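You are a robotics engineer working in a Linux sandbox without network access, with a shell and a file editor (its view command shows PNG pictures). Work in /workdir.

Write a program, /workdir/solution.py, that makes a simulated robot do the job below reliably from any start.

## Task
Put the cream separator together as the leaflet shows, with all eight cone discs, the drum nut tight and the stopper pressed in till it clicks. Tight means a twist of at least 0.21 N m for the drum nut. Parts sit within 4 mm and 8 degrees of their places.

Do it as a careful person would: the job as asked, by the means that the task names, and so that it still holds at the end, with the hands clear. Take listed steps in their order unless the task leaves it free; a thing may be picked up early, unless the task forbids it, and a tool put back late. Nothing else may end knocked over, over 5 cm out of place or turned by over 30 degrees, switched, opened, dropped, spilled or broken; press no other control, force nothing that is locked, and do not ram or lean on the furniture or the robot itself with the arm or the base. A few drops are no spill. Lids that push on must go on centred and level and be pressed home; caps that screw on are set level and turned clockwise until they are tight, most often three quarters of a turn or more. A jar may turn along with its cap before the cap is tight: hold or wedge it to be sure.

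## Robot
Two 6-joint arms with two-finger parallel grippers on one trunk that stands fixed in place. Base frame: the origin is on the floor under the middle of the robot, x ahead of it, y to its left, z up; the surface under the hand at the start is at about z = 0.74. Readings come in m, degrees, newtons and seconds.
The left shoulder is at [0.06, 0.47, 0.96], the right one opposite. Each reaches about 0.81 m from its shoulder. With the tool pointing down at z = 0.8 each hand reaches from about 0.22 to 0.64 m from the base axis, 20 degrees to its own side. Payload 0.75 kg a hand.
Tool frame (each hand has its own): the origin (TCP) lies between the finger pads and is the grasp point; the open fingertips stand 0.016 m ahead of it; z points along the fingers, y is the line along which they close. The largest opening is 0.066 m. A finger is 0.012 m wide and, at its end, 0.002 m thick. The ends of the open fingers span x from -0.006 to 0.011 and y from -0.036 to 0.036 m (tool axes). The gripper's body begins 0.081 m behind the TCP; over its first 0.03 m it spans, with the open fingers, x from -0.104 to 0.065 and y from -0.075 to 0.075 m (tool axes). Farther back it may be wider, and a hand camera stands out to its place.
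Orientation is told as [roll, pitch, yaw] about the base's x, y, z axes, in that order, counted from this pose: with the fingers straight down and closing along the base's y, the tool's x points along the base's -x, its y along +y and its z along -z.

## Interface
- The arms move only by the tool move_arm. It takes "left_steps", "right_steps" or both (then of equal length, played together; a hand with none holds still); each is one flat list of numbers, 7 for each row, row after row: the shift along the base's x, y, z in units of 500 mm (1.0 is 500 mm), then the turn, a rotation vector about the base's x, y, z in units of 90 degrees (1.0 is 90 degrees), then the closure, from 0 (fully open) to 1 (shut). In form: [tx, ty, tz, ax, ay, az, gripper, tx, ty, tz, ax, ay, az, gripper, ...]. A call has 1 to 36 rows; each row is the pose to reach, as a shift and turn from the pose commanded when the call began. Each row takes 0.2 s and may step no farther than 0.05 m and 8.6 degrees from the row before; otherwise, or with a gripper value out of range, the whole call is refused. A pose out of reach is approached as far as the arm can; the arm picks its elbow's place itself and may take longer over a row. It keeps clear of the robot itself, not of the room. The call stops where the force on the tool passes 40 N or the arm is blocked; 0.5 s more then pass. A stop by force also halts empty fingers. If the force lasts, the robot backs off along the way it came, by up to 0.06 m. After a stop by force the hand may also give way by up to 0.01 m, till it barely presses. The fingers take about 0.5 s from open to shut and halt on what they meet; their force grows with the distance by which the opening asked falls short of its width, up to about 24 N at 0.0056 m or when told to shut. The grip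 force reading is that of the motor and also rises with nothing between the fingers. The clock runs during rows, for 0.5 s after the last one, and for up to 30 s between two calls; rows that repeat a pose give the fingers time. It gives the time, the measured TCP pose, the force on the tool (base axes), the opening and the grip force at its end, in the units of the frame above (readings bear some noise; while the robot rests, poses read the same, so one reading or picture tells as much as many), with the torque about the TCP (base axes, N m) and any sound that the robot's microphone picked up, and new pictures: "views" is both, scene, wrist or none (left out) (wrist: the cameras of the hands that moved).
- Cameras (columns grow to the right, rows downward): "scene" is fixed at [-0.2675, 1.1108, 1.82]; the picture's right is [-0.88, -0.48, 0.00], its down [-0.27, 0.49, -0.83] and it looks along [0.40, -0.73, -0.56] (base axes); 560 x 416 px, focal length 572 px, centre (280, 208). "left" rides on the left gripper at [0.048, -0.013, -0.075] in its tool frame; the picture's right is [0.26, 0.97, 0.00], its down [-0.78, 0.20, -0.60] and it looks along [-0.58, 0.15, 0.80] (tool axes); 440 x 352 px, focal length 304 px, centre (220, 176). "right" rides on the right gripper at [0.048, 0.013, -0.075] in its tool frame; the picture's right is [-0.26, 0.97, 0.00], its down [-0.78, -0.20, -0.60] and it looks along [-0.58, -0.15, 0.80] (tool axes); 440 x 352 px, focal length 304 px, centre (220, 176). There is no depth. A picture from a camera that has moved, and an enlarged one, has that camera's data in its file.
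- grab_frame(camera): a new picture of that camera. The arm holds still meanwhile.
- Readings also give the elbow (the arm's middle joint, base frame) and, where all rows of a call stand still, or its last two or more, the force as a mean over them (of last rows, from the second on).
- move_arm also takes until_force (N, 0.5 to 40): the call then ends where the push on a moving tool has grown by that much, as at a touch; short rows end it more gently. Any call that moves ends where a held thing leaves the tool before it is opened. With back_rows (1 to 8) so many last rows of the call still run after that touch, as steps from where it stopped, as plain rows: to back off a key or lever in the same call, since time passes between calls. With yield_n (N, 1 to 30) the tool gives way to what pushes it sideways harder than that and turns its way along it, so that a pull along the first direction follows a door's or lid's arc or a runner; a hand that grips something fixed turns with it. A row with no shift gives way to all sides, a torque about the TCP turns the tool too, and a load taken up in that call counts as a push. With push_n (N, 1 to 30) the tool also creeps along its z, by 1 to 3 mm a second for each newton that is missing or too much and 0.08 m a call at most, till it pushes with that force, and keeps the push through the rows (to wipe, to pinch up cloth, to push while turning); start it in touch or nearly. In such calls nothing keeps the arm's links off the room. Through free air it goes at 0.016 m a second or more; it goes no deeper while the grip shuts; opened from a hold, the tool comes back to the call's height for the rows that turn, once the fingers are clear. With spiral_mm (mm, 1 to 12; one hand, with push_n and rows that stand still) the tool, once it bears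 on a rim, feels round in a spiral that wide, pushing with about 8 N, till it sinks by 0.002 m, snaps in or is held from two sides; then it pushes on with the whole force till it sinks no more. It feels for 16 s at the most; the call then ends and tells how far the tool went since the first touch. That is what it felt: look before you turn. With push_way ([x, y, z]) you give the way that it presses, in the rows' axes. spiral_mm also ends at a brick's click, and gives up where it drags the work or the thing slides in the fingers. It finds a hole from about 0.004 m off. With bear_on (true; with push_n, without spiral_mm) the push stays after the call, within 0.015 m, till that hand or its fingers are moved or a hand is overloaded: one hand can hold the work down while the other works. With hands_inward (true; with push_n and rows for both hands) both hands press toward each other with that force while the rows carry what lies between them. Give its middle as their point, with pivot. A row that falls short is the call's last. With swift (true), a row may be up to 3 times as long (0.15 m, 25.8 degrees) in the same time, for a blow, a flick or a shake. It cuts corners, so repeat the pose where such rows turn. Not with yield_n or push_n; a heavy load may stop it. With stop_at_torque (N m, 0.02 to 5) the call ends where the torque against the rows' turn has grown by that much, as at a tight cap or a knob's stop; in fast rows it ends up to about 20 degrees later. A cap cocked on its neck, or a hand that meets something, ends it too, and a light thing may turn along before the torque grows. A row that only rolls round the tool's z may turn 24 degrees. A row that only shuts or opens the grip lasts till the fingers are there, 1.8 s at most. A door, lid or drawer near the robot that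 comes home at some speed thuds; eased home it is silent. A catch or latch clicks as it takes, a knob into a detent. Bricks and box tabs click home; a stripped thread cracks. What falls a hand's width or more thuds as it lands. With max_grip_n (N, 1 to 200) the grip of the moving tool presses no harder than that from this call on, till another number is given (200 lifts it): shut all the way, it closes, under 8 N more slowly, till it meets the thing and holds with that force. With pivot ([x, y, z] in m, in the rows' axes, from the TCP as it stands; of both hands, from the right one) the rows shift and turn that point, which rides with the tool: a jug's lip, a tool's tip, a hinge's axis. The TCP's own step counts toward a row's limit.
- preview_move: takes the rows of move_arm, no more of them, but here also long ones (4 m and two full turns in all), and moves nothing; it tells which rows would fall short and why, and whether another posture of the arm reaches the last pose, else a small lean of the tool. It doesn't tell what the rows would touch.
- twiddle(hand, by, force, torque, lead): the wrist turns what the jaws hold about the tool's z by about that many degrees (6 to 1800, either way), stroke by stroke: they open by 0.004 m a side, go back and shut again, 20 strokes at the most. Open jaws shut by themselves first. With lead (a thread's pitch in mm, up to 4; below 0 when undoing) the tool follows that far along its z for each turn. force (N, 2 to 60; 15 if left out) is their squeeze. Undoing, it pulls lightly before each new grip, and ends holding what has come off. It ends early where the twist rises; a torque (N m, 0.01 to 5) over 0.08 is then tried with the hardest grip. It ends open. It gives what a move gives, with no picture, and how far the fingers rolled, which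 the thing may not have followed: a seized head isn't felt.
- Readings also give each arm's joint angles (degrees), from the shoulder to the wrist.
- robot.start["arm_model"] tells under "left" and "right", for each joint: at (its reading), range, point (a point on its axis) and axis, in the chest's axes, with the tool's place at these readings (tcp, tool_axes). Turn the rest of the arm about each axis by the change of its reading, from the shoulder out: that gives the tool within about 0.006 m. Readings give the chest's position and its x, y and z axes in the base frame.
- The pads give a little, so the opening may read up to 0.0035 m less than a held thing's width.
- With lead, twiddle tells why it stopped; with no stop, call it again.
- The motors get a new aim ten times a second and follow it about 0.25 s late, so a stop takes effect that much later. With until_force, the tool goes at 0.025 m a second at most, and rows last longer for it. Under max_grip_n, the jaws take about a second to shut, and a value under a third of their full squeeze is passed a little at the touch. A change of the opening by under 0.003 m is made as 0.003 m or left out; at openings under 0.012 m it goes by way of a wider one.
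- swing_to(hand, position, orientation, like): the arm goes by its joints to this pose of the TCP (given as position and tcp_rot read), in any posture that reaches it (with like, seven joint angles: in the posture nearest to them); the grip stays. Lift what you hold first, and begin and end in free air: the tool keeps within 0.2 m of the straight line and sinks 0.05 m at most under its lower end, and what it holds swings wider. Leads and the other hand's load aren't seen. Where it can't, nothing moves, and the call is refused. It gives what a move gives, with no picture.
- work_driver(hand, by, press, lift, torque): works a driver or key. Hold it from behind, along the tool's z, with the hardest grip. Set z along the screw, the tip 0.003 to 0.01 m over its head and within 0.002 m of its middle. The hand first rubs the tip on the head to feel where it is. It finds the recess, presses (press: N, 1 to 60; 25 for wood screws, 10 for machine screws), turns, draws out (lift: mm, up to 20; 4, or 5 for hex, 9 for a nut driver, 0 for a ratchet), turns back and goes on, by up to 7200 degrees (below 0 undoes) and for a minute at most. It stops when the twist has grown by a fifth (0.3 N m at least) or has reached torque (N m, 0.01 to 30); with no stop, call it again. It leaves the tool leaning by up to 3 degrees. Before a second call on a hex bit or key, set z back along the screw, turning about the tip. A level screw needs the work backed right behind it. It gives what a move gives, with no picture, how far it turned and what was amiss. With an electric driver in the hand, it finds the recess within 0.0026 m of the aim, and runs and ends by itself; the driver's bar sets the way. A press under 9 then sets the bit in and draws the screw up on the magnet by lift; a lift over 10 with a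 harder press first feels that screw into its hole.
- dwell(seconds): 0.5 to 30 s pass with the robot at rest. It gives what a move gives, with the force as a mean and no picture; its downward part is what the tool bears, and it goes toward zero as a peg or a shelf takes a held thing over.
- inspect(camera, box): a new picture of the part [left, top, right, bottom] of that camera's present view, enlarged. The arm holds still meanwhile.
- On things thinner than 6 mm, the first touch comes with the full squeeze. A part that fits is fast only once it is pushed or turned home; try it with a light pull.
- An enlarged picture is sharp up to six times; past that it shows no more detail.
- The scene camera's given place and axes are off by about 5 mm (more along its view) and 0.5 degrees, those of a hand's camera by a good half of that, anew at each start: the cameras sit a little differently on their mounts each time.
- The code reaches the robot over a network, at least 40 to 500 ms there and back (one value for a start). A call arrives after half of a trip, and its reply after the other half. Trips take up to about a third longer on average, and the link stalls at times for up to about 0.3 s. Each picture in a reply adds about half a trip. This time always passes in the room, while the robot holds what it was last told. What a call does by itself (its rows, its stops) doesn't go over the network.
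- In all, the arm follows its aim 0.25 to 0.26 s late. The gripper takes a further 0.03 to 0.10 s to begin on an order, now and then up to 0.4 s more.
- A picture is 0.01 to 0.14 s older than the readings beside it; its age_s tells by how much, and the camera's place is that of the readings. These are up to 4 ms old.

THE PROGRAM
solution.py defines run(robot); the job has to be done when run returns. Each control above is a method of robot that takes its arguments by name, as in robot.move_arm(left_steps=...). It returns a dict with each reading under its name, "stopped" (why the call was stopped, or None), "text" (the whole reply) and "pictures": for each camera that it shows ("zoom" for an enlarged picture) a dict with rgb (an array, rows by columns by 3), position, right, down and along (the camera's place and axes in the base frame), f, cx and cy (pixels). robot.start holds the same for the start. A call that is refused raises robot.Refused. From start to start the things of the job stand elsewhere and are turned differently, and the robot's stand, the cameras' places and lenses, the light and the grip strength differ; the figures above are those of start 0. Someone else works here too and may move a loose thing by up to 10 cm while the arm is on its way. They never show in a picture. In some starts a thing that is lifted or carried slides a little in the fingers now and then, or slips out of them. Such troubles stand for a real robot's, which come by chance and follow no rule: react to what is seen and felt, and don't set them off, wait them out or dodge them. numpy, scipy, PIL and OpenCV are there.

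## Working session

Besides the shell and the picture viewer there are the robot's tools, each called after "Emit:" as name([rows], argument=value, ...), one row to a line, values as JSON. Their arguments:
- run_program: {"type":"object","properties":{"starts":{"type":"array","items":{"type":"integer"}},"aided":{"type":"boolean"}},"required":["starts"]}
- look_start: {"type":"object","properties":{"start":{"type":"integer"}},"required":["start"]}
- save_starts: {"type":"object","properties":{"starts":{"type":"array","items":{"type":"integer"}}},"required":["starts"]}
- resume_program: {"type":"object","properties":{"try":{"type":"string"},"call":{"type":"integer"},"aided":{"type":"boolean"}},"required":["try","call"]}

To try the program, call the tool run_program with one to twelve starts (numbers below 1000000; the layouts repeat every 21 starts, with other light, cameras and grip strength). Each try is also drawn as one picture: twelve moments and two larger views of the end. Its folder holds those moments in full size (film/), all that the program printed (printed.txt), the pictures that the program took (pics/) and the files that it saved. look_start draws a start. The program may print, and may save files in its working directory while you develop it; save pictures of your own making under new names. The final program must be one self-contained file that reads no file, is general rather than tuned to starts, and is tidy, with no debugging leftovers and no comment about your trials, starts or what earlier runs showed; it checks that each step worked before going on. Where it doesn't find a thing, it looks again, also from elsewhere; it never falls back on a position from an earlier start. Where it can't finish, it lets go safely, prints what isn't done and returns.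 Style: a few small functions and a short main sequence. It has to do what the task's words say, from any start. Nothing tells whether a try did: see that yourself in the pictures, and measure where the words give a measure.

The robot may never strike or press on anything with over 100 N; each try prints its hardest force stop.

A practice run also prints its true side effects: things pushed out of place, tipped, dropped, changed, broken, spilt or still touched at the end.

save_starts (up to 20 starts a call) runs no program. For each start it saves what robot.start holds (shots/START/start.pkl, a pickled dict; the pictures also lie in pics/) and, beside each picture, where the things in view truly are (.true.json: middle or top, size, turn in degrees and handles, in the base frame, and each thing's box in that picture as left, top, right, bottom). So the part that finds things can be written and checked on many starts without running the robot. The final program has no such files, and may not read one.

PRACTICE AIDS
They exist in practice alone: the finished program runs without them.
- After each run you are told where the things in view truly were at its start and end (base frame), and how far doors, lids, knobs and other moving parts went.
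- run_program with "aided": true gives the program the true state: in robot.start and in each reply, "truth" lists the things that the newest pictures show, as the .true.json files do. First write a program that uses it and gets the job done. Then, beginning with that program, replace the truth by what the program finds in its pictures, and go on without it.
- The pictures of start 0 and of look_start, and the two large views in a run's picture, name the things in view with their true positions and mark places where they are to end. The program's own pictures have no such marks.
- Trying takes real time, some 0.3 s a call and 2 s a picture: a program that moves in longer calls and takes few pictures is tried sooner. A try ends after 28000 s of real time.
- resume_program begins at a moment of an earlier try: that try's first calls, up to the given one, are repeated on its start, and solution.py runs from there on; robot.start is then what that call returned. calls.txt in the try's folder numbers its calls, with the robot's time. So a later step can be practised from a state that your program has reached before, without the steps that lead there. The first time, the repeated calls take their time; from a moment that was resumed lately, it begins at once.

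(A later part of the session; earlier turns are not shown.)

```bash
cd /workdir; cat src/d_parts.py
```

```text
# ---------------------------------------------------------------- the parts

@dataclass(eq=False)
class Kind:
    """A turned part. Lengths are in mm from the middle of its foot."""
    profile: list       # (radius, height) from the foot over the top inwards
    rims: list = ()     # the corners of the profile that show best from above
    paint: tuple = ()   # a place (radius, height) and the range of hue, saturation and brightness there
    grip: tuple = ()    # where the pads go (radius, height), how far over their tips, and the width there
    rest: float = 0     # height of the foot over the table where it is kept
    stand: str = None   # what it is kept on
    rods: list = ()     # straight edges and pipes: (start, end, radius)

    def __post_init__(self):
        self.profile, self.grip, self.rest = np.array(self.profile) * MM, np.array(self.grip) * MM, self.rest * MM
        self.shell = np.vstack([self.profile[1::-1] - [MM, 0], self.profile])
        self.rods = [(np.array(a) * MM, np.array(b) * MM, radius * MM) for a, b, radius in self.rods]
        self.radius, self.height = self.profile.max(axis=0)
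        slopes = unit(np.diff(self.profile, axis=0))
        sharp = np.concatenate([[True], (slopes[1:] * slopes[:-1]).sum(axis=1) < 0.87, [True]])
        self.corners = self.profile[sharp & (self.profile[:, 0] > MM)]
        self.skin = np.vstack([circle(radius, height, int(900 * radius) + 3)
                               for a, b in zip(self.profile, self.profile[1:])
                               for radius, height in np.linspace(a, b, int(np.linalg.norm(b - a) / (9 * MM)) + 2)]
                              + [dotted(a, b, 24)[0] + radius * side for a, b, radius in self.rods for side in (Y, Z, -Y)])


TIP, PAD = 15.5 * MM, 3.5 * MM


def pinch(kind):
    """Where the pads hold a part, in the tool's frame."""
    return np.array([PAD, 0, TIP - kind.grip[2]])


def circle(radius, height, count):
    angles = np.arange(count) * 2 * np.pi / count
    return np.column_stack([radius * np.cos(angles), radius * np.sin(angles), np.full(count, height)])


def dotted(start, end, most=12):
    count = int(np.clip(np.linalg.norm(end - start) / (3 * MM), 1, most))
    return start + np.outer((np.arange(count) + 0.5) / count, end - start), np.tile((end - start) / count, (count, 1))


def line(points, radius=0):
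    return [(a, b, radius) for a, b in zip(points, points[1:])]


def oblong(length, width, height):
    return line([(x * length / 2, y * width / 2, height) for x, y in ((1, 1), (-1, 1), (-1, -1), (1, -1), (1, 1))])


RED, ORANGE = ((-20, 18), (0.5, 1), (0.1, 1)), ((15, 42), (0.5, 1), (0.4, 1))
YELLOW, BLUE = ((36, 64), (0.45, 1), (0.2, 1)), ((-160, -115), (0.35, 1), (0.1, 1))
PALE, BLACK = ((-180, 180), (0, 0.3), (0.3, 1)), ((-180, 180), (0, 1), (0, 0.35))
CRANK = line([(50, 0, 78), (85, 0, 78)], 12.6) + line([(83, 0, 19), (135, 0, 19)], 8.3)

KINDS = {
    "housing": Kind([(58, 12), (47, 21), (47, 86), (57, 100), (57, 114), (48, 114), (48, 124), (45.7, 124),
                     (45.7, 105), (18.2, 105), (18.2, 110), (0, 110)], [4, 6, 7], (52, 114, RED),
                    rods=oblong(139, 159, 9) + CRANK),
    "bowl": Kind([(54, 0), (54, 10), (75.8, 30), (84.5, 45), (87.6, 60), (89.2, 75), (91.5, 88.3), (87.5, 88.3),
                  (84, 60), (72, 31), (50, 14), (9, 14), (9, 29.5), (6.5, 29.5), (6.5, 0)], [6, 7], (89.5, 88.3, PALE),
                 grip=(88, 76, 12, 3)),
    "skim milk spout": Kind([(54, 0), (54, 72), (49, 72), (49, 79), (46.5, 79), (46.5, 62), (24.6, 62), (24.6, 60)],
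                            [1, 4, 6], (51, 72, PALE), grip=(50.2, 71, 6, 7.5),
                            rods=line([(56, 0, 59.4), (100, 0, 52), (122, 0, 34)], 7)),
    "cream spout": Kind([(54, 0), (54, 25.5), (49, 25.5), (49, 32.7), (46.6, 32.7), (46.6, 16.5), (20.4, 16.5),
                         (20.4, 14.5)], [1, 4, 6], (51, 25.5, YELLOW), grip=(50.2, 25, 5.5, 7.5),
                        rods=line([(56, 0, 17.2), (85, 0, 15.2), (103, 0, 9.2)], 7)),
    "float chamber": Kind([(54, 0), (54, 33.8), (49.3, 33.8), (49.3, 41.1), (46.5, 41.1), (46.5, 12.6), (33.6, 12.6),
                           (33.6, 14.3), (31.3, 14.3), (31.3, 12.6), (2.7, 12.6)], [1, 4, 8], (20, 12.6, PALE),
                          grip=(50.2, 29, 8, 7.5)),
    "drum base": Kind([(39, 0), (39, 19), (36.6, 19), (36.6, 8), (17.7, 8), (10.1, 21), (6.9, 21), (6.9, 94), (5.9, 95),
                       (4.7, 95), (4.7, 60)], [1, 2, 4, 9], (26, 8, PALE), grip=(0, 75, 12, 13.8)),
    "drum hood": Kind([(34.5, 0), (34.5, 37.1), (18.8, 56), (18.8, 75), (7.7, 75), (7.7, 72)], [1, 3, 4],
                      (13, 75, PALE), grip=(0, 67, 8, 37.6)),
    "cone disc": Kind([(29, 0), (29, 1.6), (15, 17.5), (11.5, 17.5), (11.5, 16)], [1, 3], (22, 9.6, PALE),
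                      grip=(0, 0.8, 6, 58), rest=22, stand="peg"),
    "disc carrier": Kind([(29, 0), (29, 1.6), (15, 17.5), (9.9, 17.5), (9.9, 57), (8.9, 58), (7.4, 58), (7.4, 30)],
                         [1, 4, 6], (22, 9.6, PALE), grip=(0, 44, 12, 19.8)),
    "necked disc": Kind([(29, 0), (29, 1.6), (14, 17.4), (14, 37.8), (11.5, 37.8), (11.5, 17)], [1, 3, 4],
                        (22, 9, BLUE), grip=(0, 30, 8, 28)),
    "sealing ring": Kind([(35, 0), (35, 4), (31, 4), (31, 0)], [1, 2], (33, 4, RED), grip=(33, 2, 3, 4),
                         rest=12, stand="bar"),
    "float": Kind([(27, 0), (27, 17), (0, 18)], [1], (15, 18, ORANGE), grip=(0, 11, 7, 54)),
    "stopper": Kind([(5.9, 0), (5.9, 83), (11.7, 83), (11.7, 100), (0, 100)], [3], (5, 100, BLACK),
                    grip=(0, 91, 8, 23.4), rest=4.7, stand="block"),
    "drum nut": Kind([(15.6, 0), (15.6, 11.4), (7, 11.4), (7, 0)], [1, 2], (11, 11.4, YELLOW), grip=(0, 8, 4.5, 31.2)),
    "peg": Kind([(13.6, 12), (13.6, 38), (9.4, 38), (9.4, 42.4), (0, 42.4)], [1]),
    "block": Kind([(34, 0), (34, 34), (6.5, 34)]),
    "bar": Kind([(1, 11), (1, 12)], rods=oblong(90, 24, 12)),
}


def hidden(points, eye, profile):
    """Which points a turned surface hides from the eye."""
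    ray, length = unit(eye - points), np.linalg.norm(eye - points, axis=1, keepdims=True)
    (radius, height), (widening, rise) = profile[:-1].T, np.diff(profile, axis=0).T
    rise = np.where(np.abs(rise) < 1e-6, 1e-6, rise)
    wall, slope = radius + widening / rise * (points[:, 2:] - height), widening / rise * ray[:, 2:]
    a = (ray[:, :2] ** 2).sum(axis=1, keepdims=True) - slope ** 2 + 1e-12
    b = (points[:, :2] * ray[:, :2]).sum(axis=1, keepdims=True) - wall * slope
    root = b * b - a * ((points[:, :2] ** 2).sum(axis=1, keepdims=True) - wall ** 2)
    hit = np.zeros(len(points), bool)
    for sign in (1, -1):
        way = (sign * np.sqrt(np.abs(root)) - b) / a
        part = (points[:, 2:] + way * ray[:, 2:] - height) / rise
        hit |= ((root > 0) & (way > 0.6 * MM) & (way < length) & (part >= 0) & (part <= 1)).any(axis=1)
    return hit


def turned_edges(kind, eye):
    """Points on the rims and the silhouette, each with the step along its edge."""
    edges = []
    for radius, height in kind.corners:
        points = circle(radius, height, int(250 * np.sqrt(radius)))
        edges.append((points, np.cross(Z, points) * 2 * np.pi / len(points)))
    for (r0, z0), (r1, z1) in zip(kind.profile, kind.profile[1:]):
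        cosine = (r0 + (r1 - r0) * (eye[2] - z0) / (z1 - z0)) / np.hypot(*eye[:2]) if abs(z1 - z0) > 3 * MM else 1
        for sign in (1, -1) if abs(cosine) < 0.95 else ():
            side = heading(bearing(eye) + sign * np.arccos(cosine))
            edges.append(dotted(r0 * side + z0 * Z, r1 * side + z1 * Z))
    return edges


def rod_edges(rods, eye):
    edges = []
    for start, end, radius in rods:
        side = radius * unit(np.cross(end - start, eye - start))
        edges += [dotted(start + sign * side, end + sign * side) for sign in ((1, -1) if radius else (1,))]
    return edges


class Thing:
    """A part and what is known of its pose, which is told in the tool's frame while an arm holds it."""

    def __init__(self, name, pose, belief):
        self.name, self.kind, self.belief = name, KINDS.get(name), belief
        self.slots, self.base, self.holder, self.stand = belief.add(np.zeros(6)), pose, None, None
        self.rods = []

    def suppose(self, pose, shift, spin=(0.2, 0.2, 5), holder=None):
        """Starts afresh from a guess that may be off by shift (mm) and spin (degrees)."""
        self.base, self.holder = pose, holder
        self.belief.forget(self.slots, np.concatenate([np.multiply(shift, MM), np.multiply(spin, DEG)]))

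    def play(self, shift, spin):
        """The changes of its pose, one in each column, if it shifts (mm) and spins (degrees) where it is held."""
        changes = np.diag(np.concatenate([np.multiply(shift, MM), np.multiply(spin, DEG)]))
        if self.holder:
            changes[:3] += np.cross(changes[3:].T, self.local()[:3, 3] - pinch(self.kind)).T
        return changes

    def doubt(self, shift, spin=(0, 0, 0)):
        """Allows for its having moved by shift (mm) and spin (degrees)."""
        changes = self.play(shift, spin)
        self.belief.cov[np.ix_(self.slots, self.slots)] += changes @ changes.T

    def local(self):
        change = self.belief.mean[self.slots]
        return nudged(self.base, change[:3], change[3:])

    def pose(self):
        return self.holder.tool() @ self.local() if self.holder else self.local()

    def place(self):
        return self.pose()[:3, 3]

    def yaw(self):
        return bearing(self.pose()[:3, 0])

    def level(self):
        """The height of its foot over the table."""
        return self.place()[2] - TABLE

    def lean(self):
        return np.arccos(min(self.pose()[2, 2], 1))

    def jacobian(self):
        if self.holder:
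            return self.holder.jacobian(self.place(), self.slots)
        return np.eye(len(self.belief.mean))[self.slots]

    def skin(self):
        return apply(self.pose(), self.kind.skin)

    def edges(self, eye):
        return (turned_edges(self.kind, eye) if self.kind else []) + rod_edges(self.rods, eye)

    def hides(self, points, eye):
        back = inverse(self.pose())
        points, eye = apply(back, points), apply(back, eye)
        ray, middle = unit(eye - points), self.kind.height / 2 * Z
        near = np.linalg.norm(np.cross(middle - points, ray), axis=1) < np.hypot(self.kind.radius, middle[2])
        if near.any():
            near[near] = hidden(points[near], eye, self.kind.shell)
        return near
```

```bash
cd /workdir; cat src/e_vision.py src/f_plan.py
```

```text
# ---------------------------------------------------------------- seeing

NEARBY = np.array([[0, 0], [1.5, 0], [-1.5, 0], [0, 1.5], [0, -1.5]])


def finger_section(gap, side, height):
    """The corners of a finger's cross-section at this height over its tip, in the tool's frame."""
    inner, outer = gap / 2, gap / 2 + 2.5 * MM + 0.425 * height
    return np.array([[x, side * y, 15.5 * MM - height] for y in (inner, outer)
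                     for x in (8.4 * MM + 0.205 * height, -1.3 * MM - 0.356 * height)])


def solid(corners):
    """A convex body: its corners and the planes that bound it."""
    return corners, np.unique(ConvexHull(corners).equations.round(6), axis=0)


@functools.cache
def fingers(gap):
    return [solid(np.vstack([finger_section(gap, side, height * MM) for height in span]))
            for span in ((0, 12), (12, 50, 72), (72, 92)) for side in (1, -1)]


def blocked(points, eye, planes, margin=1.3 * MM):
    """Which points a convex body hides from the eye."""
    slope = (points - eye) @ planes[:, :3].T + 1e-12
    way = (margin - planes[:, 3] - planes[:, :3] @ eye) / slope
    return np.where(slope < 0, way, 0).max(axis=1, initial=0) < np.where(slope > 0, way, 1).min(axis=1, initial=1)


def finger_rods(gap, side):
    near, far = np.array([8.43, side * 2.49, 15.5]), np.array([-1.26, side * 0.13, 15.5])
    up_near, up_far, across = np.array([0.205, side * 0.425, -1]), np.array([-0.356, side * 0.097, -1]), 9.69 * X
    lines = ((near + 1.5 * up_near, near + 22 * up_near), (far + 0.15 * across, far + 0.85 * across),
             (far + 2 * up_far, far + 30 * up_far))
    return [(a * MM + side * gap / 2 * Y, b * MM + side * gap / 2 * Y, 0) for a, b in lines]


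def sample(image, pixels):
    pixels = pixels.astype(np.float32).reshape(len(pixels), -1, 2)
    return cv2.remap(image, pixels[..., 0], pixels[..., 1], cv2.INTER_LINEAR, borderMode=cv2.BORDER_REPLICATE)


def edge_field(image):
    """Edge direction as the doubled angle, of a length that nears 1 on clear edges."""
    dx, dy = cv2.Sobel(image, -1, 1, 0, scale=1 / 8), cv2.Sobel(image, -1, 0, 1, scale=1 / 8)
    field = np.dstack([(dx * dx - dy * dy).sum(axis=2), 2 * (dx * dy).sum(axis=2)])
    return field / (np.linalg.norm(field, axis=2, keepdims=True) + 40)


class View:
    """A hand camera's picture, with the arm's readings."""

    def __init__(self, arm, picture):
        self.arm, self.joints, self.rgb = arm, arm.joints, picture["rgb"]
        self.focal, self.centre = picture["f"], np.array([picture["cx"], picture["cy"]]) - 0.5
        self.image = cv2.GaussianBlur(16 * np.sqrt(self.rgb.astype(np.float32)), (0, 0), 0.7)
        self.field = edge_field(self.image)
        self.fingers, self.free = fingers(round(arm.gap, 3))[:4], np.zeros(self.rgb.shape[:2], np.uint8)
        self.free[3:-3, 3:-3] = 1
        for corners, _ in self.fingers:
            hull = cv2.convexHull(self.project(corners, arm.camera_in_tool()).astype(np.int32))
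            cv2.fillConvexPoly(self.free, hull, 0)
            cv2.polylines(self.free, [hull], True, 0, int(self.focal / 30))

    def camera(self):
        return self.arm.tool(self.joints) @ self.arm.camera_in_tool()

    def project(self, points, camera):
        seen = apply(inverse(camera), points)
        return self.centre + self.focal * seen[:, :2] / np.maximum(seen[:, 2:], 1e-3)

    def jacobian(self, point):
        """How a frame that rides with the camera at this point moves with the state."""
        result = self.arm.jacobian(point, self.arm.mount, self.joints)
        lever = point - self.camera()[:3, 3]
        result[:3, self.arm.mount] += np.cross(result[3:, self.arm.mount].T, lever).T
        return result

    def faces(self, thing):
        """Whether any of a thing can be in the picture."""
        camera = self.camera()
        points = apply(inverse(camera) @ thing.pose(), thing.kind.skin[::7])
        return np.any(np.all(self.focal * np.abs(points[:, :2]) < points[:, 2:] * self.centre, axis=1))

    def shows(self, points, others):
        camera = self.camera()
        shown = np.all(np.abs(self.project(points, camera) - self.centre) < self.centre - 3, axis=1)
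        in_tool = apply(inverse(self.arm.tool(self.joints)), points)
        for _, planes in self.fingers:
            shown &= ~blocked(in_tool, self.arm.camera_in_tool()[:3, 3], planes)
        for other in others:
            if other.kind and shown.any():
                shown[shown] = ~other.hides(points[shown], camera[:3, 3])
        return shown

    def outline(self, thing, others, edges=None):
        """The visible points of a thing's edges and their steps, in the room's frame."""
        pose = thing.pose()
        edges = (edges or thing.edges)(apply(inverse(pose), self.camera()[:3, 3]))
        points, steps = (np.vstack(column) for column in zip(*edges))
        points, steps = apply(pose, points), steps @ pose[:3, :3].T
        shown = self.shows(points, {thing, *others})
        return points[shown], steps[shown]

    def normals(self, points, steps, camera):
        """Pixels, the edges' normals there, and the length in pixels that each point stands for."""
        pixels = self.project(points, camera)
        along = (self.project(points + 0.01 * steps, camera) - pixels) * 100
        return pixels, unit(along)[:, ::-1] * [1, -1], np.linalg.norm(along, axis=1)

    def agreement(self, pixels, normals, field=None):
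        """How well the picture's edges run along these, for each point and each of its places."""
        field = sample(self.field if field is None else field, pixels)
        return field[..., 0] * (normals[:, :1] ** 2 - normals[:, 1:] ** 2) + field[..., 1] * 2 * normals.prod(1)[:, None]

    def nearest_edges(self, pixels, normals, reach):
        """Signed distance along each normal to the likeliest edge, and whether there is one."""
        offsets = np.arange(-reach - 1, reach + 1.01, 0.5)
        line = pixels[:, None] + offsets[:, None] * normals[:, None]
        aside = 1.2 * normals[:, None, ::-1] * [1, -1]
        colours = sum(sample(self.image, line + sign * aside) for sign in (-1, 0, 1)) / 3
        slope, offsets = np.linalg.norm(colours[:, 2:] - colours[:, :-2], axis=2), offsets[2:-2]
        before, here, after = slope[:, :-2], slope[:, 1:-1], slope[:, 2:]
        merit = ((here >= after) & (here > before)) * np.minimum(here, 25) * np.exp(-1.4 * (offsets / reach) ** 2)
        best = np.arange(len(pixels)), merit.argmax(axis=1)
        between = 0.25 * (before - after)[best] / np.minimum((before - 2 * here + after)[best], -1e-6)
        return offsets[best[1]] + between.clip(-0.5, 0.5), (here[best] > 5) & (merit[best] > 0)

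    def painted(self, thing, others):
        """The share of a thing's sample places that have its colour."""
        radius, height, ranges = thing.kind.paint
        points = apply(thing.pose(), circle(radius * MM, (height + 0.2) * MM, 24))
        points = points[self.shows(points, {thing, *others})]
        if not len(points):
            return 0.5
        colours = sample(self.rgb, self.project(points, self.camera())).astype(np.float32) / 255
        colours = cv2.cvtColor(colours, cv2.COLOR_RGB2HSV)[:, 0]
        colours[:, 0] = wrap(colours[:, 0], 360)
        low, high = np.transpose(ranges)
        return np.all((colours >= low) & (colours <= high), axis=1).mean()


class Fit:
    """A thing's outline drawn onto the edges of a view. Its support tells how much of the outline found an edge."""

    def __init__(self, view, thing, others):
        view.arm.visit(view.joints)
        self.view, self.thing, self.camera, self.origin = view, thing, view.camera(), thing.place()
        self.points, self.steps = view.outline(thing, others)
        self.support, self.size, self.surprise, self.change = 0.0, 0.0, 0.0, np.zeros(6)
        if len(self.points) < 16:
            return
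        self.jacobian = thing.jacobian() - view.jacobian(self.origin)
        sight = self.points.mean(axis=0) - self.camera[:3, 3]
        noise = np.diag([(0.1 * MM) ** 2 + 0.0006 ** 2 * (sight @ sight)] * 3 + [(0.3 * DEG) ** 2] * 3)
        noise[:3, :3] += np.outer(sight, sight) * 0.003 ** 2
        self.prior = self.jacobian @ thing.belief.cov @ self.jacobian.T + noise
        self.size = np.minimum(view.normals(self.points, self.steps, self.camera)[2], 4).sum()
        self.slide()
        for reach in (5, 3, 3, 2, 2):
            pixels, normals, weights, slopes = self.linearised()
            gaps, found = view.nearest_edges(pixels, normals, reach)
            self.improve(slopes, gaps, weights * found / (1 + (gaps / (0.3 * reach)) ** 2) ** 2, 0.3 * reach)
        self.support = np.average(view.agreement(pixels, normals)[:, 0] * found / (1 + gaps ** 4), weights=weights)
        self.surprise = self.change @ np.linalg.solve(self.prior, self.change)

    def linearised(self):
        spin = turn(self.change[3:])
        levers = (self.points - self.origin) @ spin.T
        points = self.origin + self.change[:3] + levers
        pixels, normals, lengths = self.view.normals(points, self.steps @ spin.T, self.camera)
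        seen = apply(inverse(self.camera), points)
        slopes = np.column_stack([normals, -(normals * seen[:, :2]).sum(axis=1) / seen[:, 2]])
        slopes = self.view.focal / seen[:, 2:] * slopes @ self.camera[:3, :3].T
        return pixels, normals, np.minimum(lengths / 4, 1), np.hstack([slopes, np.cross(levers, slopes)])

    def slide(self):
        """Shifts the outline as a whole to where it agrees best with the picture."""
        pixels, normals, weights, slopes = self.linearised()
        doubt = np.sqrt(np.einsum("ij,jk,ik->i", slopes, self.prior, slopes).max())
        reach = np.clip(3 * doubt, 3, 45)
        shifts = np.array(list(itertools.product(np.linspace(-reach, reach, 2 * int(reach / 1.3) + 1), repeat=2)))
        merit = weights @ self.view.agreement(pixels[:, None] + shifts, normals)
        merit *= 1 - 0.15 * (shifts ** 2).sum(axis=1) / reach ** 2
        self.improve(slopes, normals @ shifts[merit.argmax()], weights, 1.5)

    def improve(self, slopes, gaps, weights, scatter):
        weighted, firmness = slopes.T * weights / scatter ** 2, np.linalg.inv(self.prior)
        self.posterior = np.linalg.inv(weighted @ slopes + firmness)
        self.change = self.change + self.posterior @ (weighted @ gaps - firmness @ self.change)

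    def accept(self):
        self.thing.belief.update(self.jacobian, self.prior, self.change, self.posterior)


SCATTER = np.random.default_rng(0).standard_normal((3000, 6)) * np.linspace(0, 1.5, 3000)[:, None] ** 0.5


def seek(view, thing, others, shift, spin, count=10):
    """Moves a thing to the pose that a view bears out best, among those about so far off (mm and degrees)."""
    def merit(index):
        thing.base = nudged(base, changes[index, :3], changes[index, 3:])
        fit = Fit(view, thing, others)
        thing.base = nudged(thing.base, axes.T @ fit.change[:3], axes.T @ fit.change[3:])
        fit = Fit(view, thing, others)
        return (fit.support * fit.size / (fit.size + 60) * (0.5 + 0.5 * view.painted(thing, others))
                * (1 - 0.004 * SCATTER[index] @ SCATTER[index]), index, thing.base)

    base, changes, camera = thing.base, SCATTER @ thing.play(shift, spin).T, view.camera()
    axes = thing.holder.tool()[:3, :3] if thing.holder else np.eye(3)
    points, steps = (column[::2] for column in view.outline(thing, others))
    if len(points) < 8:
        return
    _, normals, lengths = view.normals(points, steps, camera)
    spins = Rotation.from_rotvec(changes[:, 3:] @ axes.T).as_matrix()
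    moved = thing.place() + changes[:, :3] @ axes.T + np.einsum("kij,nj->nki", spins, points - thing.place())
    pixels = view.project(moved.reshape(-1, 3), camera).reshape(len(points), -1, 2)
    scores = np.minimum(lengths, 4) @ view.agreement(pixels, normals, cv2.GaussianBlur(view.field, (0, 0), 2))
    chosen = [0]
    for index in np.argsort(-scores)[:200]:
        if len(chosen) < count and np.abs(pixels[:, chosen] - pixels[:, [index]]).mean(axis=(0, 2)).min() > 2:
            chosen.append(index)
    thing.base = max(map(merit, chosen))[2]


@functools.cache
def peaks(view, kind, foot, count=20, cell=2 * MM):
    """Places on the table where the picture shows this kind's rims, each with its score."""
    camera = view.camera()
    size = 400
    corner = camera[:2, 3] + 0.25 * camera[:2, 2] - size * cell / 2
    score = np.zeros((size, size), np.float32)
    for radius, height in kind.profile[kind.rims]:
        plane = camera[:3, :3].T @ np.column_stack([cell * X, cell * Y, [*corner, foot + height] - camera[:3, 3]])
        lens = np.array([[view.focal, 0, view.centre[0]], [0, view.focal, view.centre[1]], Z]) @ plane
        image, free = (cv2.warpPerspective(layer, lens, (size, size), flags=cv2.INTER_LINEAR | cv2.WARP_INVERSE_MAP)
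                       for layer in (view.image, view.free))
        field = edge_field(image) * free[..., None]
        span = int(radius / cell) + 2
        dy, dx = np.mgrid[-span:span + 1, -span:span + 1]
        ring, angle = np.clip(1.2 - np.abs(np.hypot(dx, dy) - radius / cell), 0, 1), 2 * np.arctan2(dy, dx)
        for layer, wave in ((field[..., 0], np.cos(angle)), (field[..., 1], np.sin(angle))):
            score += cv2.filter2D(layer, -1, ring * wave / ring.sum() / len(kind.rims))
    rows, columns = np.nonzero((score == cv2.dilate(score, np.ones((9, 9)))) & (score > 0.15))
    best = np.argsort(-score[rows, columns])[:count]
    return [(score[rows[i], columns[i]], np.array([*corner + cell * np.array([columns[i], rows[i]]), foot])) for i in best]



# ---------------------------------------------------------------- keeping clear

def brick(*spans):
    return solid(np.array(list(itertools.product(*spans))) * MM)


HAND = [brick((-25, 25), (-75, 75), (-100, -76)), brick((20, 68), (-30, 30), (-100, -65)),
        brick((-106, -20), (-30, 30), (-145, -95)), brick((-32, 32), (-35, 35), (-235, -95))]
PLATFORM = np.array([[x, y, 0.84] for x in (0.177, 0.15, 0.12, 0.09) for y in np.arange(-0.9, 0.9, 0.015)])


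def distances(bodies, points):
    return np.array([(planes[:, :3] @ points.T + planes[:, 3:]).max(axis=0).min(initial=0.1) for _, planes in bodies])


def room(arm, joints, gap, points, load=(), own=np.zeros((0, 3))):
    """How far the fingers and their load, and how far hand and forearm are from the points and the table."""
    _, places, tool = chain(joints + arm.belief.mean[arm.zero], arm.shoulder)
    points = apply(inverse(tool), np.vstack([points, own]))
    foreign = np.arange(len(points)) < len(points) - len(own)
    sizes = np.einsum("ij,ij->i", points, points)
    tips = distances(fingers(round(gap, 3)), points[foreign & (sizes < 0.11 ** 2)])
    tips = np.concatenate([tips, distances(load, points[sizes < 0.22 ** 2])])
    floor = [apply(tool, corners)[:, 2].min() - TABLE - 10 * MM for corners, _ in HAND]
    body = np.minimum(distances(HAND, points[(sizes < 0.27 ** 2) & (points[:, 2] < -0.03)]), floor)
    wrist, elbow = apply(inverse(tool), places[[3, 2]])
    far = points[points[:, 2] < -0.08] - wrist
    along = np.clip(far @ (elbow - wrist) / 0.3 ** 2, 0, 1)
    forearm = np.linalg.norm(far - np.outer(along, elbow - wrist), axis=1).min(initial=0.2) - 0.05
    return tips, np.append(body, forearm)


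def strain(joints):
    """A cost that grows towards the joints' limits."""
    slack = np.minimum(joints - LOWEST, HIGHEST - joints)
    return np.sum((3 * DEG / (slack + 2 * DEG)) ** 2) + 0.1 * joints[3] ** 2 + 0.02 / joints[4] ** 2 if slack.min() > 0 else np.inf


def crowding(tips, body):
    """A cost that grows as the hand nears things."""
    if tips[:2].min() < -1 * MM or tips[2:].min() < 2 * MM or body.min() < 3 * MM:
        return np.inf
    return np.sum((3 * MM / (tips + 3 * MM)) ** 2) + np.sum((12 * MM / body) ** 2)


def route(arm, goal, points, load=()):
    """Rows to the goal that keep clear: the lowest way over everything."""
    def space(joints):
        return min(part.min() for part in room(arm, joints, arm.gap, points, load))

    ends = [(arm.tool(joints)[:3, 3], space(joints) - 4 * MM) for joints in (arm.joints, goal)]

    def shortfall(joints):
        here = arm.tool(joints)[:3, 3]
        needed = min(28 * MM, *(gap + 0.2 * np.linalg.norm(here - end) for end, gap in ends))
        return max(needed - space(joints), needed + TABLE - here[2], 0)

    best, least = None, np.inf
    for level in [0, *np.arange(min(end[2] for end, _ in ends) + 0.04, 1.3, 0.04)]:
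        stops = [arm.joints] + [arm.raised(end, level) for end in (arm.joints, goal) if arm.tool(end)[2, 3] < level]
        rows = [row for start, end in zip(stops, stops[1:] + [goal]) for row in arm.sweep(start, end)]
        worst = max(shortfall(row) for row in rows) + np.any(np.array(stops[1:] + [goal]) > HIGHEST + 3 * DEG)
        if worst < least:
            best, least = rows, worst
        if least == 0:
            break
    return best


# ---------------------------------------------------------------- choosing a hold

TILTS = np.array([-40, -30, -20, -10, 0, 10, 20, 30, 38, 45, 50, 55]) * DEG
AZIMUTHS = np.arange(0, 360, 12) * DEG


def hand_on(kind, tilt, side, azimuth):
    """The tool's pose from the foot of a part that it holds; side tells which wall a pinch takes."""
    radius, height = kind.grip[:2]
    return (frame(rotation=turn(azimuth * Z)) @ frame((0, side * radius, height), pointing(0, tilt))
            @ frame(-pinch(kind)))


def opening(kind):
    return min(kind.grip[3] + 16 * MM, FULL_GAP)


def hold_costs(arm, kind, foot, lift, points, slant=0.0):
    """The cost of each hold (tilt, side, azimuth) on a part that has its foot there and is lifted off that place."""
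    costs = np.full((len(TILTS), 2, len(AZIMUTHS)), np.inf)
    own = foot + kind.skin[np.hypot(*kind.skin[:, :2].T) < kind.radius + MM]
    points = points[np.linalg.norm(points - foot, axis=1) < 0.55]
    for (i, tilt), (j, side), (k, azimuth) in itertools.product(
            enumerate(TILTS + slant), enumerate((1, -1) if kind.grip[0] else (1,)), enumerate(AZIMUTHS)):
        pose = frame(foot) @ hand_on(kind, tilt, side, azimuth)
        if within_limits(solve(pose, arm.shoulder) + [0, 0, 8 * DEG, 0, 0, 0]):
            low, high = arm.joints_for(pose), arm.joints_for(nudged(pose, lift * Z))
            cost = max(strain(low), strain(high)) + 0.4 * tilt ** 2 + 0.02 * low[5] ** 2
            if cost < np.inf:
                costs[i, j, k] = cost + crowding(*room(arm, low, opening(kind), points, own=own))
    return costs


def best_hold(taking, putting, yaw=None, new_yaw=None):
    """The least cost of taking and putting, with its tilt, side and both azimuths. A pipe turns with the hand."""
    total = taking[..., :, None] + putting[..., None, :]
    if yaw is not None:
        at_pipe = np.abs(wrap(AZIMUTHS + np.array([[90], [-90]]) * DEG - yaw)) < 30 * DEG
        astray = np.abs(wrap(AZIMUTHS - AZIMUTHS[:, None] - new_yaw + yaw)) > AZIMUTHS[1] * 0.51
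        total = np.where(at_pipe[..., None] | astray, np.inf, total)
    i, j, take, put = np.unravel_index(total.argmin(), total.shape)
    return total.min(), TILTS[i], (1, -1)[j], AZIMUTHS[take], AZIMUTHS[put]
```

```bash
cd /workdir; cat src/g_bench.py; cat dev/wrap.py
```

```text
# ---------------------------------------------------------------- the bench

SURVEY = {"right": [(70, 0.24, -15), (44, 0.24, -15), (18, 0.24, -15), (-8, 0.24, -15), (-34, 0.24, -15),
                    (-28, 0.5, 0), (-6, 0.5, 0), (16, 0.5, 0), (38, 0.5, 0), (60, 0.5, 0),
                    (45, 0.57, 30, 150), (20, 0.57, 30, 150), (-5, 0.57, 30, 150)],
          "left": [(-15, 0.24, -15), (-42, 0.24, -15), (-70, 0.24, -15), (-70, 0.5, 0), (-50, 0.5, 0), (-30, 0.5, 0),
                   (-10, 0.5, 0), (-25, 0.55, 30, -150), (-50, 0.55, 30, -150)]}
PARKED = {"right": (-30, 0.25, 0), "left": (20, 0.25, 0)}
LOOSE = ["bowl", "skim milk spout", "cream spout", "float chamber", "drum base", "drum hood", "sealing ring",
         "disc carrier", "necked disc", *["cone disc"] * 8, "float", "stopper", "drum nut"]


def posture(arm, waist, radius, tilt, roll=0):
    """Joint readings with the tool well over the table, at a radius from the shoulder."""
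    position = arm.shoulder + radius * heading(waist * DEG) + 0.07 * Z
    return solve(frame(position, pointing(waist * DEG, tilt * DEG)), arm.shoulder) + [0, 0, 0, 0, 0, roll * DEG]


class Bench:
    """The two arms and what they know of the table."""

    def __init__(self, robot):
        self.belief = Filter()
        self.right, self.left = self.arms = [Arm(robot, name, self.belief) for name in ("right", "left")]
        self.things, self.stack = [], []

    def named(self, name):
        return [thing for thing in self.things if thing.name == name and thing not in self.stack]

    def points(self, without=None):
        skins = [thing.skin() for thing in self.things if thing is not without and not thing.holder]
        return np.vstack([PLATFORM, *skins])

    def go(self, arm, goal):
        """Takes an arm to these joint readings, with the other one out of its way."""
        other = self.left if arm is self.right else self.right
        parked = posture(other, *PARKED[other.name])
        for mover, joints in ((other, parked), (arm, goal)):
            if mover is arm or np.abs(mover.joints - joints).max() > 15 * DEG:
                load = [solid(apply(thing.local(), thing.kind.skin[::3])) for thing in self.things
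                        if thing.holder is mover]
                if not any(mover.play(route(mover, joints, self.points(), load)) for _ in range(3)):
                    raise Trouble(f"the {mover.name} arm does not reach")

    def picture(self, arm):
        arm.stay(views="wrist")
        return View(arm, arm.reply["pictures"][arm.name])

    def measure(self, view, thing, least=0.4):
        """Fits a thing in a view and learns from the fit if it is a good one."""
        fit = Fit(view, thing, self.things)
        fit.good = fit.support > least and fit.surprise < 40
        if fit.good:
            fit.accept()
        return fit

    def look(self, arm, thing, shift, spin):
        """Takes a picture, brings all in it up to date, and fits a thing that may have moved (mm and degrees)."""
        view = self.picture(arm)
        for other in self.things:
            if other is not thing and other.kind.rims and not other.holder and view.faces(other):
                self.measure(view, other, 0.5)
        thing.doubt(np.multiply(shift, 0.3), np.multiply(spin, 0.3))
        seek(view, thing, self.things, shift, spin)
        return self.measure(view, thing)

    def calibrate(self, arm, views):
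        """Finds how the camera sits on the hand from where it shows the fingers."""
        still = np.median([view.rgb for view in views], axis=0).astype(np.uint8)
        view = View(arm, dict(arm.reply["pictures"][arm.name], rgb=still))
        view.fingers = []
        for side in (1, -1, 1, -1):
            finger = Thing("finger", np.eye(4), self.belief)
            finger.holder, finger.rods = arm, finger_rods(arm.gap, side)
            self.measure(view, finger)

    def tour(self, arm):
        views = []
        for stop in SURVEY[arm.name]:
            self.go(arm, posture(arm, *stop))
            views.append(self.picture(arm))
        return views

    def survey(self):
        views = []
        for arm in self.arms:
            views += self.tour(arm)
            self.calibrate(arm, [view for view in views if view.arm is arm])
        for name in ["housing"] + LOOSE:
            thing = Thing(name, np.eye(4), self.belief)
            if not self.find(thing, views):
                raise Trouble(f"the {name} was not found")
        self.stack = self.named("housing")

    def viewpoints(self, arm, point, distance):
        """Clear postures that show a point from about so far, each unlike the ones before it."""
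        points, options = self.points(), []
        for tilt, azimuth, factor in itertools.product(TILTS[2:], AZIMUTHS[::2], (0.8, 1, 1.3, 1.7)):
            rotation = pointing(azimuth, tilt)
            sight = rotation @ unit(np.array([-0.4, -0.08 * arm.side, 0.9]))
            pose = frame(point - factor * distance * sight - rotation @ arm.lens[:3, 3], rotation)
            joints = solve(pose, arm.shoulder) - arm.belief.mean[arm.zero]
            cost = abs(factor - 1) + 3 * (sight[2] + 0.85) ** 2 + 0.3 * np.abs(joints - arm.joints).sum()
            options.append((cost + strain(joints), sight, joints))
        sights = []
        for cost, sight, joints in sorted(options, key=lambda option: option[0]):
            if cost < np.inf and all(sight @ other < np.cos(22 * DEG) for other in sights):
                if min(part.min() for part in room(arm, joints, FULL_GAP, points)) > 22 * MM:
                    sights.append(sight)
                    yield joints

    def views_of(self, point, count):
        arm, views = min(self.arms, key=lambda one: np.linalg.norm(point - one.shoulder)), []
        for joints in itertools.islice(self.viewpoints(arm, point, 0.3), count):
            arm.grip(FULL_GAP)
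            self.go(arm, joints)
            views.append(self.picture(arm))
        return views

    def search(self, thing):
        """Looks for a thing that is not where it was: round about first, then all over the table."""
        views = self.views_of(np.append(thing.place()[:2], TABLE), 3)
        for arm in (None, *self.arms):
            views += self.tour(arm) if arm else []
            if self.find(thing, views):
                return
        raise Trouble(f"the {thing.name} was not found")

    def guesses(self, thing, views, count=5):
        """Distinct free places where the views may show a thing, the likeliest first."""
        found, chosen = [], []
        taken = [(other.place()[:2], other.kind.radius) for other in self.things if other.kind.paint]
        for view in views:
            for score, place in peaks(view, thing.kind, TABLE + thing.kind.rest):
                if all(np.hypot(*(place[:2] - at)) > radius + thing.kind.radius - 10 * MM for at, radius in taken):
                    thing.base = frame(place)
                    found.append((score * (0.3 + view.painted(thing, ())), place, view))
        for _, place, view in sorted(found, key=lambda guess: -guess[0]):
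            if len(chosen) < count and all(np.linalg.norm(place - other) > 15 * MM for other, _ in chosen):
                chosen.append((place, view))
        return chosen

    def likeness(self, thing, place, view, views):
        """How well all views bear out that a thing stands at the place where one of them seems to show it."""
        thing.suppose(frame(place), (4, 4, 0.5))
        fits = [Fit(other, thing, self.things) for other in views if other.faces(thing)]
        support = sum(fit.support * fit.size for fit in fits) / (sum(fit.size for fit in fits) + 30)
        return support * (0.5 + 0.5 * view.painted(thing, self.things))

    def find(self, thing, views):
        """Searches the views for a thing on the table and, if it is there, adds it to what is known."""
        self.things = [other for other in self.things if other not in (thing, thing.stand)]
        thing.suppose(np.eye(4), (0, 0, 0))
        thing.rods, thing.stand = [], None
        rated = [(self.likeness(thing, *guess, views), *guess) for guess in self.guesses(thing, views)]
        likeness, place, first = max(rated, key=lambda guess: guess[0], default=(0, None, None))
        if likeness < 0.3:
            return False
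        thing.suppose(frame(place), (20, 20, 0.5))
        views = sorted((view for view in views if view.faces(thing)), key=lambda view: view is not first)
        for view in views:
            self.measure(view, thing, 0.35)
        self.things.append(thing)
        if thing.kind.stand:
            thing.stand = Thing(thing.kind.stand, np.eye(4), self.belief)
            thing.stand.suppose(frame([*thing.place()[:2], TABLE]), (1.5, 1.5, 0.5))
            self.things.append(thing.stand)
        for part in (thing, thing.stand):
            if part and part.kind.rods:
                self.orient(part, views)
        return True

    def orient(self, thing, views):
        """Finds how a thing with straight edges or a pipe is turned."""
        def merit(yaw):
            thing.base, total = frame(place, turn(yaw * Z)), 0
            for view in views:
                points, steps = view.outline(thing, (), functools.partial(rod_edges, thing.kind.rods))
                if len(points):
                    pixels, normals, lengths = view.normals(points, steps, view.camera())
                    total += lengths @ (view.agreement(pixels[:, None] + NEARBY, normals).max(axis=1) - 0.3)
            return total

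        place, thing.rods = thing.place(), thing.kind.rods
        thing.suppose(frame(place), (0, 0, 0))
        thing.suppose(frame(place, turn(max(np.arange(0, 360, 3) * DEG, key=merit) * Z)), (1, 1, 0.3), (0.2, 0.2, 3))
        for view in views:
            self.measure(view, thing, 0.35)

# ---- development wrapper
import pickle,time,os,sys,io
np.set_printoptions(precision=1,suppress=True,linewidth=200)
_L=open('log.txt','w');_N=[0];_T0=time.time();_VIEWS=[];_B=[None];_SEEN=set()
def log(*a): print(f'[{_N[0]}]',*a,file=_L,flush=True)
TN={'necked top disc':'necked disc','milk float':'float','milk tank':'bowl','tank stopper':'stopper'}
class _Robot:
    def __init__(s,r): s.r=r;s.start=r.start;s.Refused=r.Refused
    def __getattr__(s,n):
        f=getattr(s.r,n)
        def g(**k):
            _N[0]+=1
            try: rep=f(**k)
            except Exception as e:
                log('REFUSED',n,e);raise
            if rep.get('stopped'): log('STOPPED',rep['stopped'])
            for key in rep:
                if 'sound' in key or 'heard' in key: log('SOUND',rep[key])
            t=' | '.join(l for l in rep['text'].split('\n') if l and not l.startswith(('left_','right_','chest','time_s','truth','picture','right joints','left joints')))
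            if t not in _SEEN or any(w in t for w in('click','thud','crack','short')): _SEEN.add(t);log('TEXT',t[:400])
            return rep
        return g
class _P(pickle.Pickler):
    def persistent_id(s,o):
        if isinstance(o,_Robot): return ('robot',)
        if isinstance(o,Kind): return ('kind',[n for n,k in KINDS.items() if k is o][0])
        if isinstance(o,type) and o.__name__ in('Bench','Arm','Thing','Filter','Hold','Step','Place','View','Fit'): return ('cls',o.__name__)
    def reducer_override(s,o):
        if type(o).__name__ in('Bench','Arm','Thing','Filter','Hold','Step','Place','View','Fit'):
            d=dict(o.__dict__)
            if 'reply' in d: d['reply']={k:v for k,v in d['reply'].items() if k!='pictures'}
            return object.__new__,(type(o),),d
        return NotImplemented
def _load(f,robot):
    class U(pickle.Unpickler):
        def persistent_load(s,p): return robot if p[0]=='robot' else KINDS[p[1]] if p[0]=='kind' else globals()[p[1]]
    return U(open(f,'rb')).load()
def checkpoint(bench,tag,extra=None):
    pickle.dump(_SAG,open('sag.pkl','wb'))
    _P(open(f'ck_{tag}.pkl','wb')).dump((bench,_N[0],extra));log('CHECKPOINT',tag,f'{time.time()-_T0:.0f}s')
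def _draw(view,things,scale=2):
    im=cv2.resize(view.rgb[...,::-1],None,fx=scale,fy=scale,interpolation=cv2.INTER_CUBIC).copy()
    for t in things:
        if not t.kind.rims or not view.faces(t): continue
        P,_=view.outline(t,things)
        for u in view.project(P,view.camera())[::2]: cv2.circle(im,tuple(int(x) for x in np.round(((u+.5)*scale-.5)*16)),28 if t.holder else 18,(255,255,0) if t.holder else (0,255,0),-1,cv2.LINE_AA,4)
    return im
def _wrap(cls,name):
    def deco(w):
        f=getattr(cls,name) if cls else globals()[name]
        g=lambda *a,**k: w(f,*a,**k)
        if cls: setattr(cls,name,g)
        else: globals()[name]=g
    return deco
def _tilt(R): return np.array([R[0,2],R[1,2]])/DEG
def _rel(bench,t):
    p=t.pose();return f'{t.name} rel {((p[:3,3]-[*bench.stack[0].place()[:2],TABLE])/MM).round(1)} lean {_tilt(p).round(1)}' if bench.stack else ''
@_wrap(Bench,'measure')
def _(f,b,view,thing,*a,**k):
    fit=f(b,view,thing,*a,**k);_VIEWS.append((thing,fit));return fit
_CUR=[None]
@_wrap(Bench,'picture')
def _(f,b,arm):
    v=f(b,arm)
    if DRAW and _CUR[0]: _P(open(f'v_{_N[0]:04d}.pkl','wb')).dump((b,arm,arm.reply['pictures'][arm.name],*_CUR[0]))
    return v
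@_wrap(Bench,'look')
def _(f,b,arm,thing,*a,**k):
    _VIEWS.clear();_CUR[0]=(thing,a);p0=thing.local();t0=time.time();fit=f(b,arm,thing,*a,**k);_CUR[0]=None
    fit.change=np.concatenate([thing.local()[:3,3]-p0[:3,3],turn_between(p0,thing.local())])
    log('  look',arm.name,f'sup {fit.support:.2f} size {fit.size:.0f} sur {fit.surprise:.0f} ch',(fit.change*[1e3,1e3,1e3,57,57,57]).round(1),_rel(b,thing),'|',' '.join(f'{t.name.split()[-1][:4]}:{x.support:.2f}/{x.size:.0f}/{x.surprise:.0f}' for t,x in _VIEWS[:-1] if x.size>0 and (t in b.stack or not x.good)))
    tr=fit.view.arm.reply.get('truth')
    if tr:
        h=[t for t in tr if t['name']=='housing'];c=[t for t in tr if TN.get(t['name'],t['name'])==thing.name]
        if c:
            t=min(c,key=lambda t:np.linalg.norm(t['centre']-thing.place()-thing.kind.height/2*Z));log('     truth',t['centre'],t['foot_top_z'],'yaw',t['yaw'],'tilt',t['tilt'],'est',(thing.place()+thing.pose()[:3,2]*thing.kind.height/2).round(4).tolist())
    if DRAW: cv2.imwrite(f'look_{_N[0]:04d}.jpg',_draw(fit.view,b.things),[1,88])
    return fit
@_wrap(Arm,'settle')
def _(f,arm,pose,point=(0,0,0),*a,**k):
    e=lambda: (apply(arm.tool(),np.array(point))-apply(pose,np.array(point)))/MM
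    e0=e();n=_N[0];r=f(arm,pose,point,*a,**k);log('  settle',e0,'->',e(),'rot',turn_between(pose,arm.tool())/DEG,'calls',_N[0]-n,'F',arm.reply[arm.name+'_ft_force']);return r
@_wrap(Arm,'straight')
def _(f,arm,pose,*a,**k):
    r=f(arm,pose,*a,**k);log('  straight to z',round((pose[2,3]-TABLE)/MM,1),'err',(arm.tool()[:3,3]-pose[:3,3])/MM,'F',arm.reply[arm.name+'_ft_force'],'gap',round(arm.gap/MM,1),_held(arm));return r
@_wrap(Arm,'grip')
def _(f,arm,gap,*a,**k):
    p=arm.tool()[:3,3];r=f(arm,gap,*a,**k);log('  grip',round(gap/MM,1),'->',round(arm.gap/MM,1),arm.reply[arm.name+'_finger_force'],'moved',(arm.tool()[:3,3]-p)/MM);return r
@_wrap(Bench,'go')
def _(f,b,arm,goal,*a,**k):
    t=time.time();r=f(b,arm,goal,*a,**k);log('  go',arm.name,(goal/DEG).round(),'err',(arm.tool()[:3,3]-arm.tool(goal)[:3,3])/MM,f'{time.time()-t:.1f}s');return r
@_wrap(None,'plan')
def _(f,*a,**k):
    t=time.time();h=f(*a,**k);log(' plan',a[1].name,a[1].place().round(3).tolist(),h.arm.name,f'cost {h.cost:.1f} tilt {h.tilt/DEG:.0f} side {h.side} az {h.taking/DEG:.0f} {h.putting/DEG:.0f} to {h.place.anchor.name} {h.place.anchor.place().round(2)} {time.time()-t:.1f}s');return h
def _held(arm):
    return ' '.join(f'foot {t.level()/MM:.1f}' for t in (_B[0].things if _B[0] else []) if t.holder is arm)
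@_wrap(None,'twist')
def _(f,thing,hold,*a,**k):
    r=f(thing,hold,*a,**k);arm=hold.arm;log('  twist az',round(hold.putting/DEG),'got',round(bearing(-arm.tool()[:3,0])/DEG),_held(arm),'F',arm.reply[arm.name+'_ft_force'],'M',arm.reply[arm.name+'_moment']);return r
_SAG=[]
@_wrap(Arm,'play')
def _(f,arm,path,*a,**k):
    j0=arm.joints;r=f(arm,path,*a,**k);_SAG.append((arm.name,arm.aim,arm.joints,path[-1]-path[max(-4,-len(path))],path[-1]-j0));return r
def devstart(robot):
    robot=_Robot(robot)
    if RESUME:
        bench,_N[0],extra=_load(RESUME,robot)
        for a in bench.arms:
            if 'lead' in a.__dict__: a.slack=np.zeros(6);a.aim=a.command(a.joints,a.__dict__.pop('lead'))
    else: bench,extra=Bench(robot),None
    _B[0]=bench
    return bench,extra
@_wrap(Bench,'tour')
def _(f,b,arm):
    vs=f(b,arm);_TOUR.extend((arm.name,v.joints,v.pic) for v in vs);pickle.dump((arm.robot.start,_TOUR),open('tour.pkl','wb'));return vs
_TOUR=[]
@_wrap(View,'__init__')
def _(f,v,arm,picture): f(v,arm,picture);v.pic=picture
```

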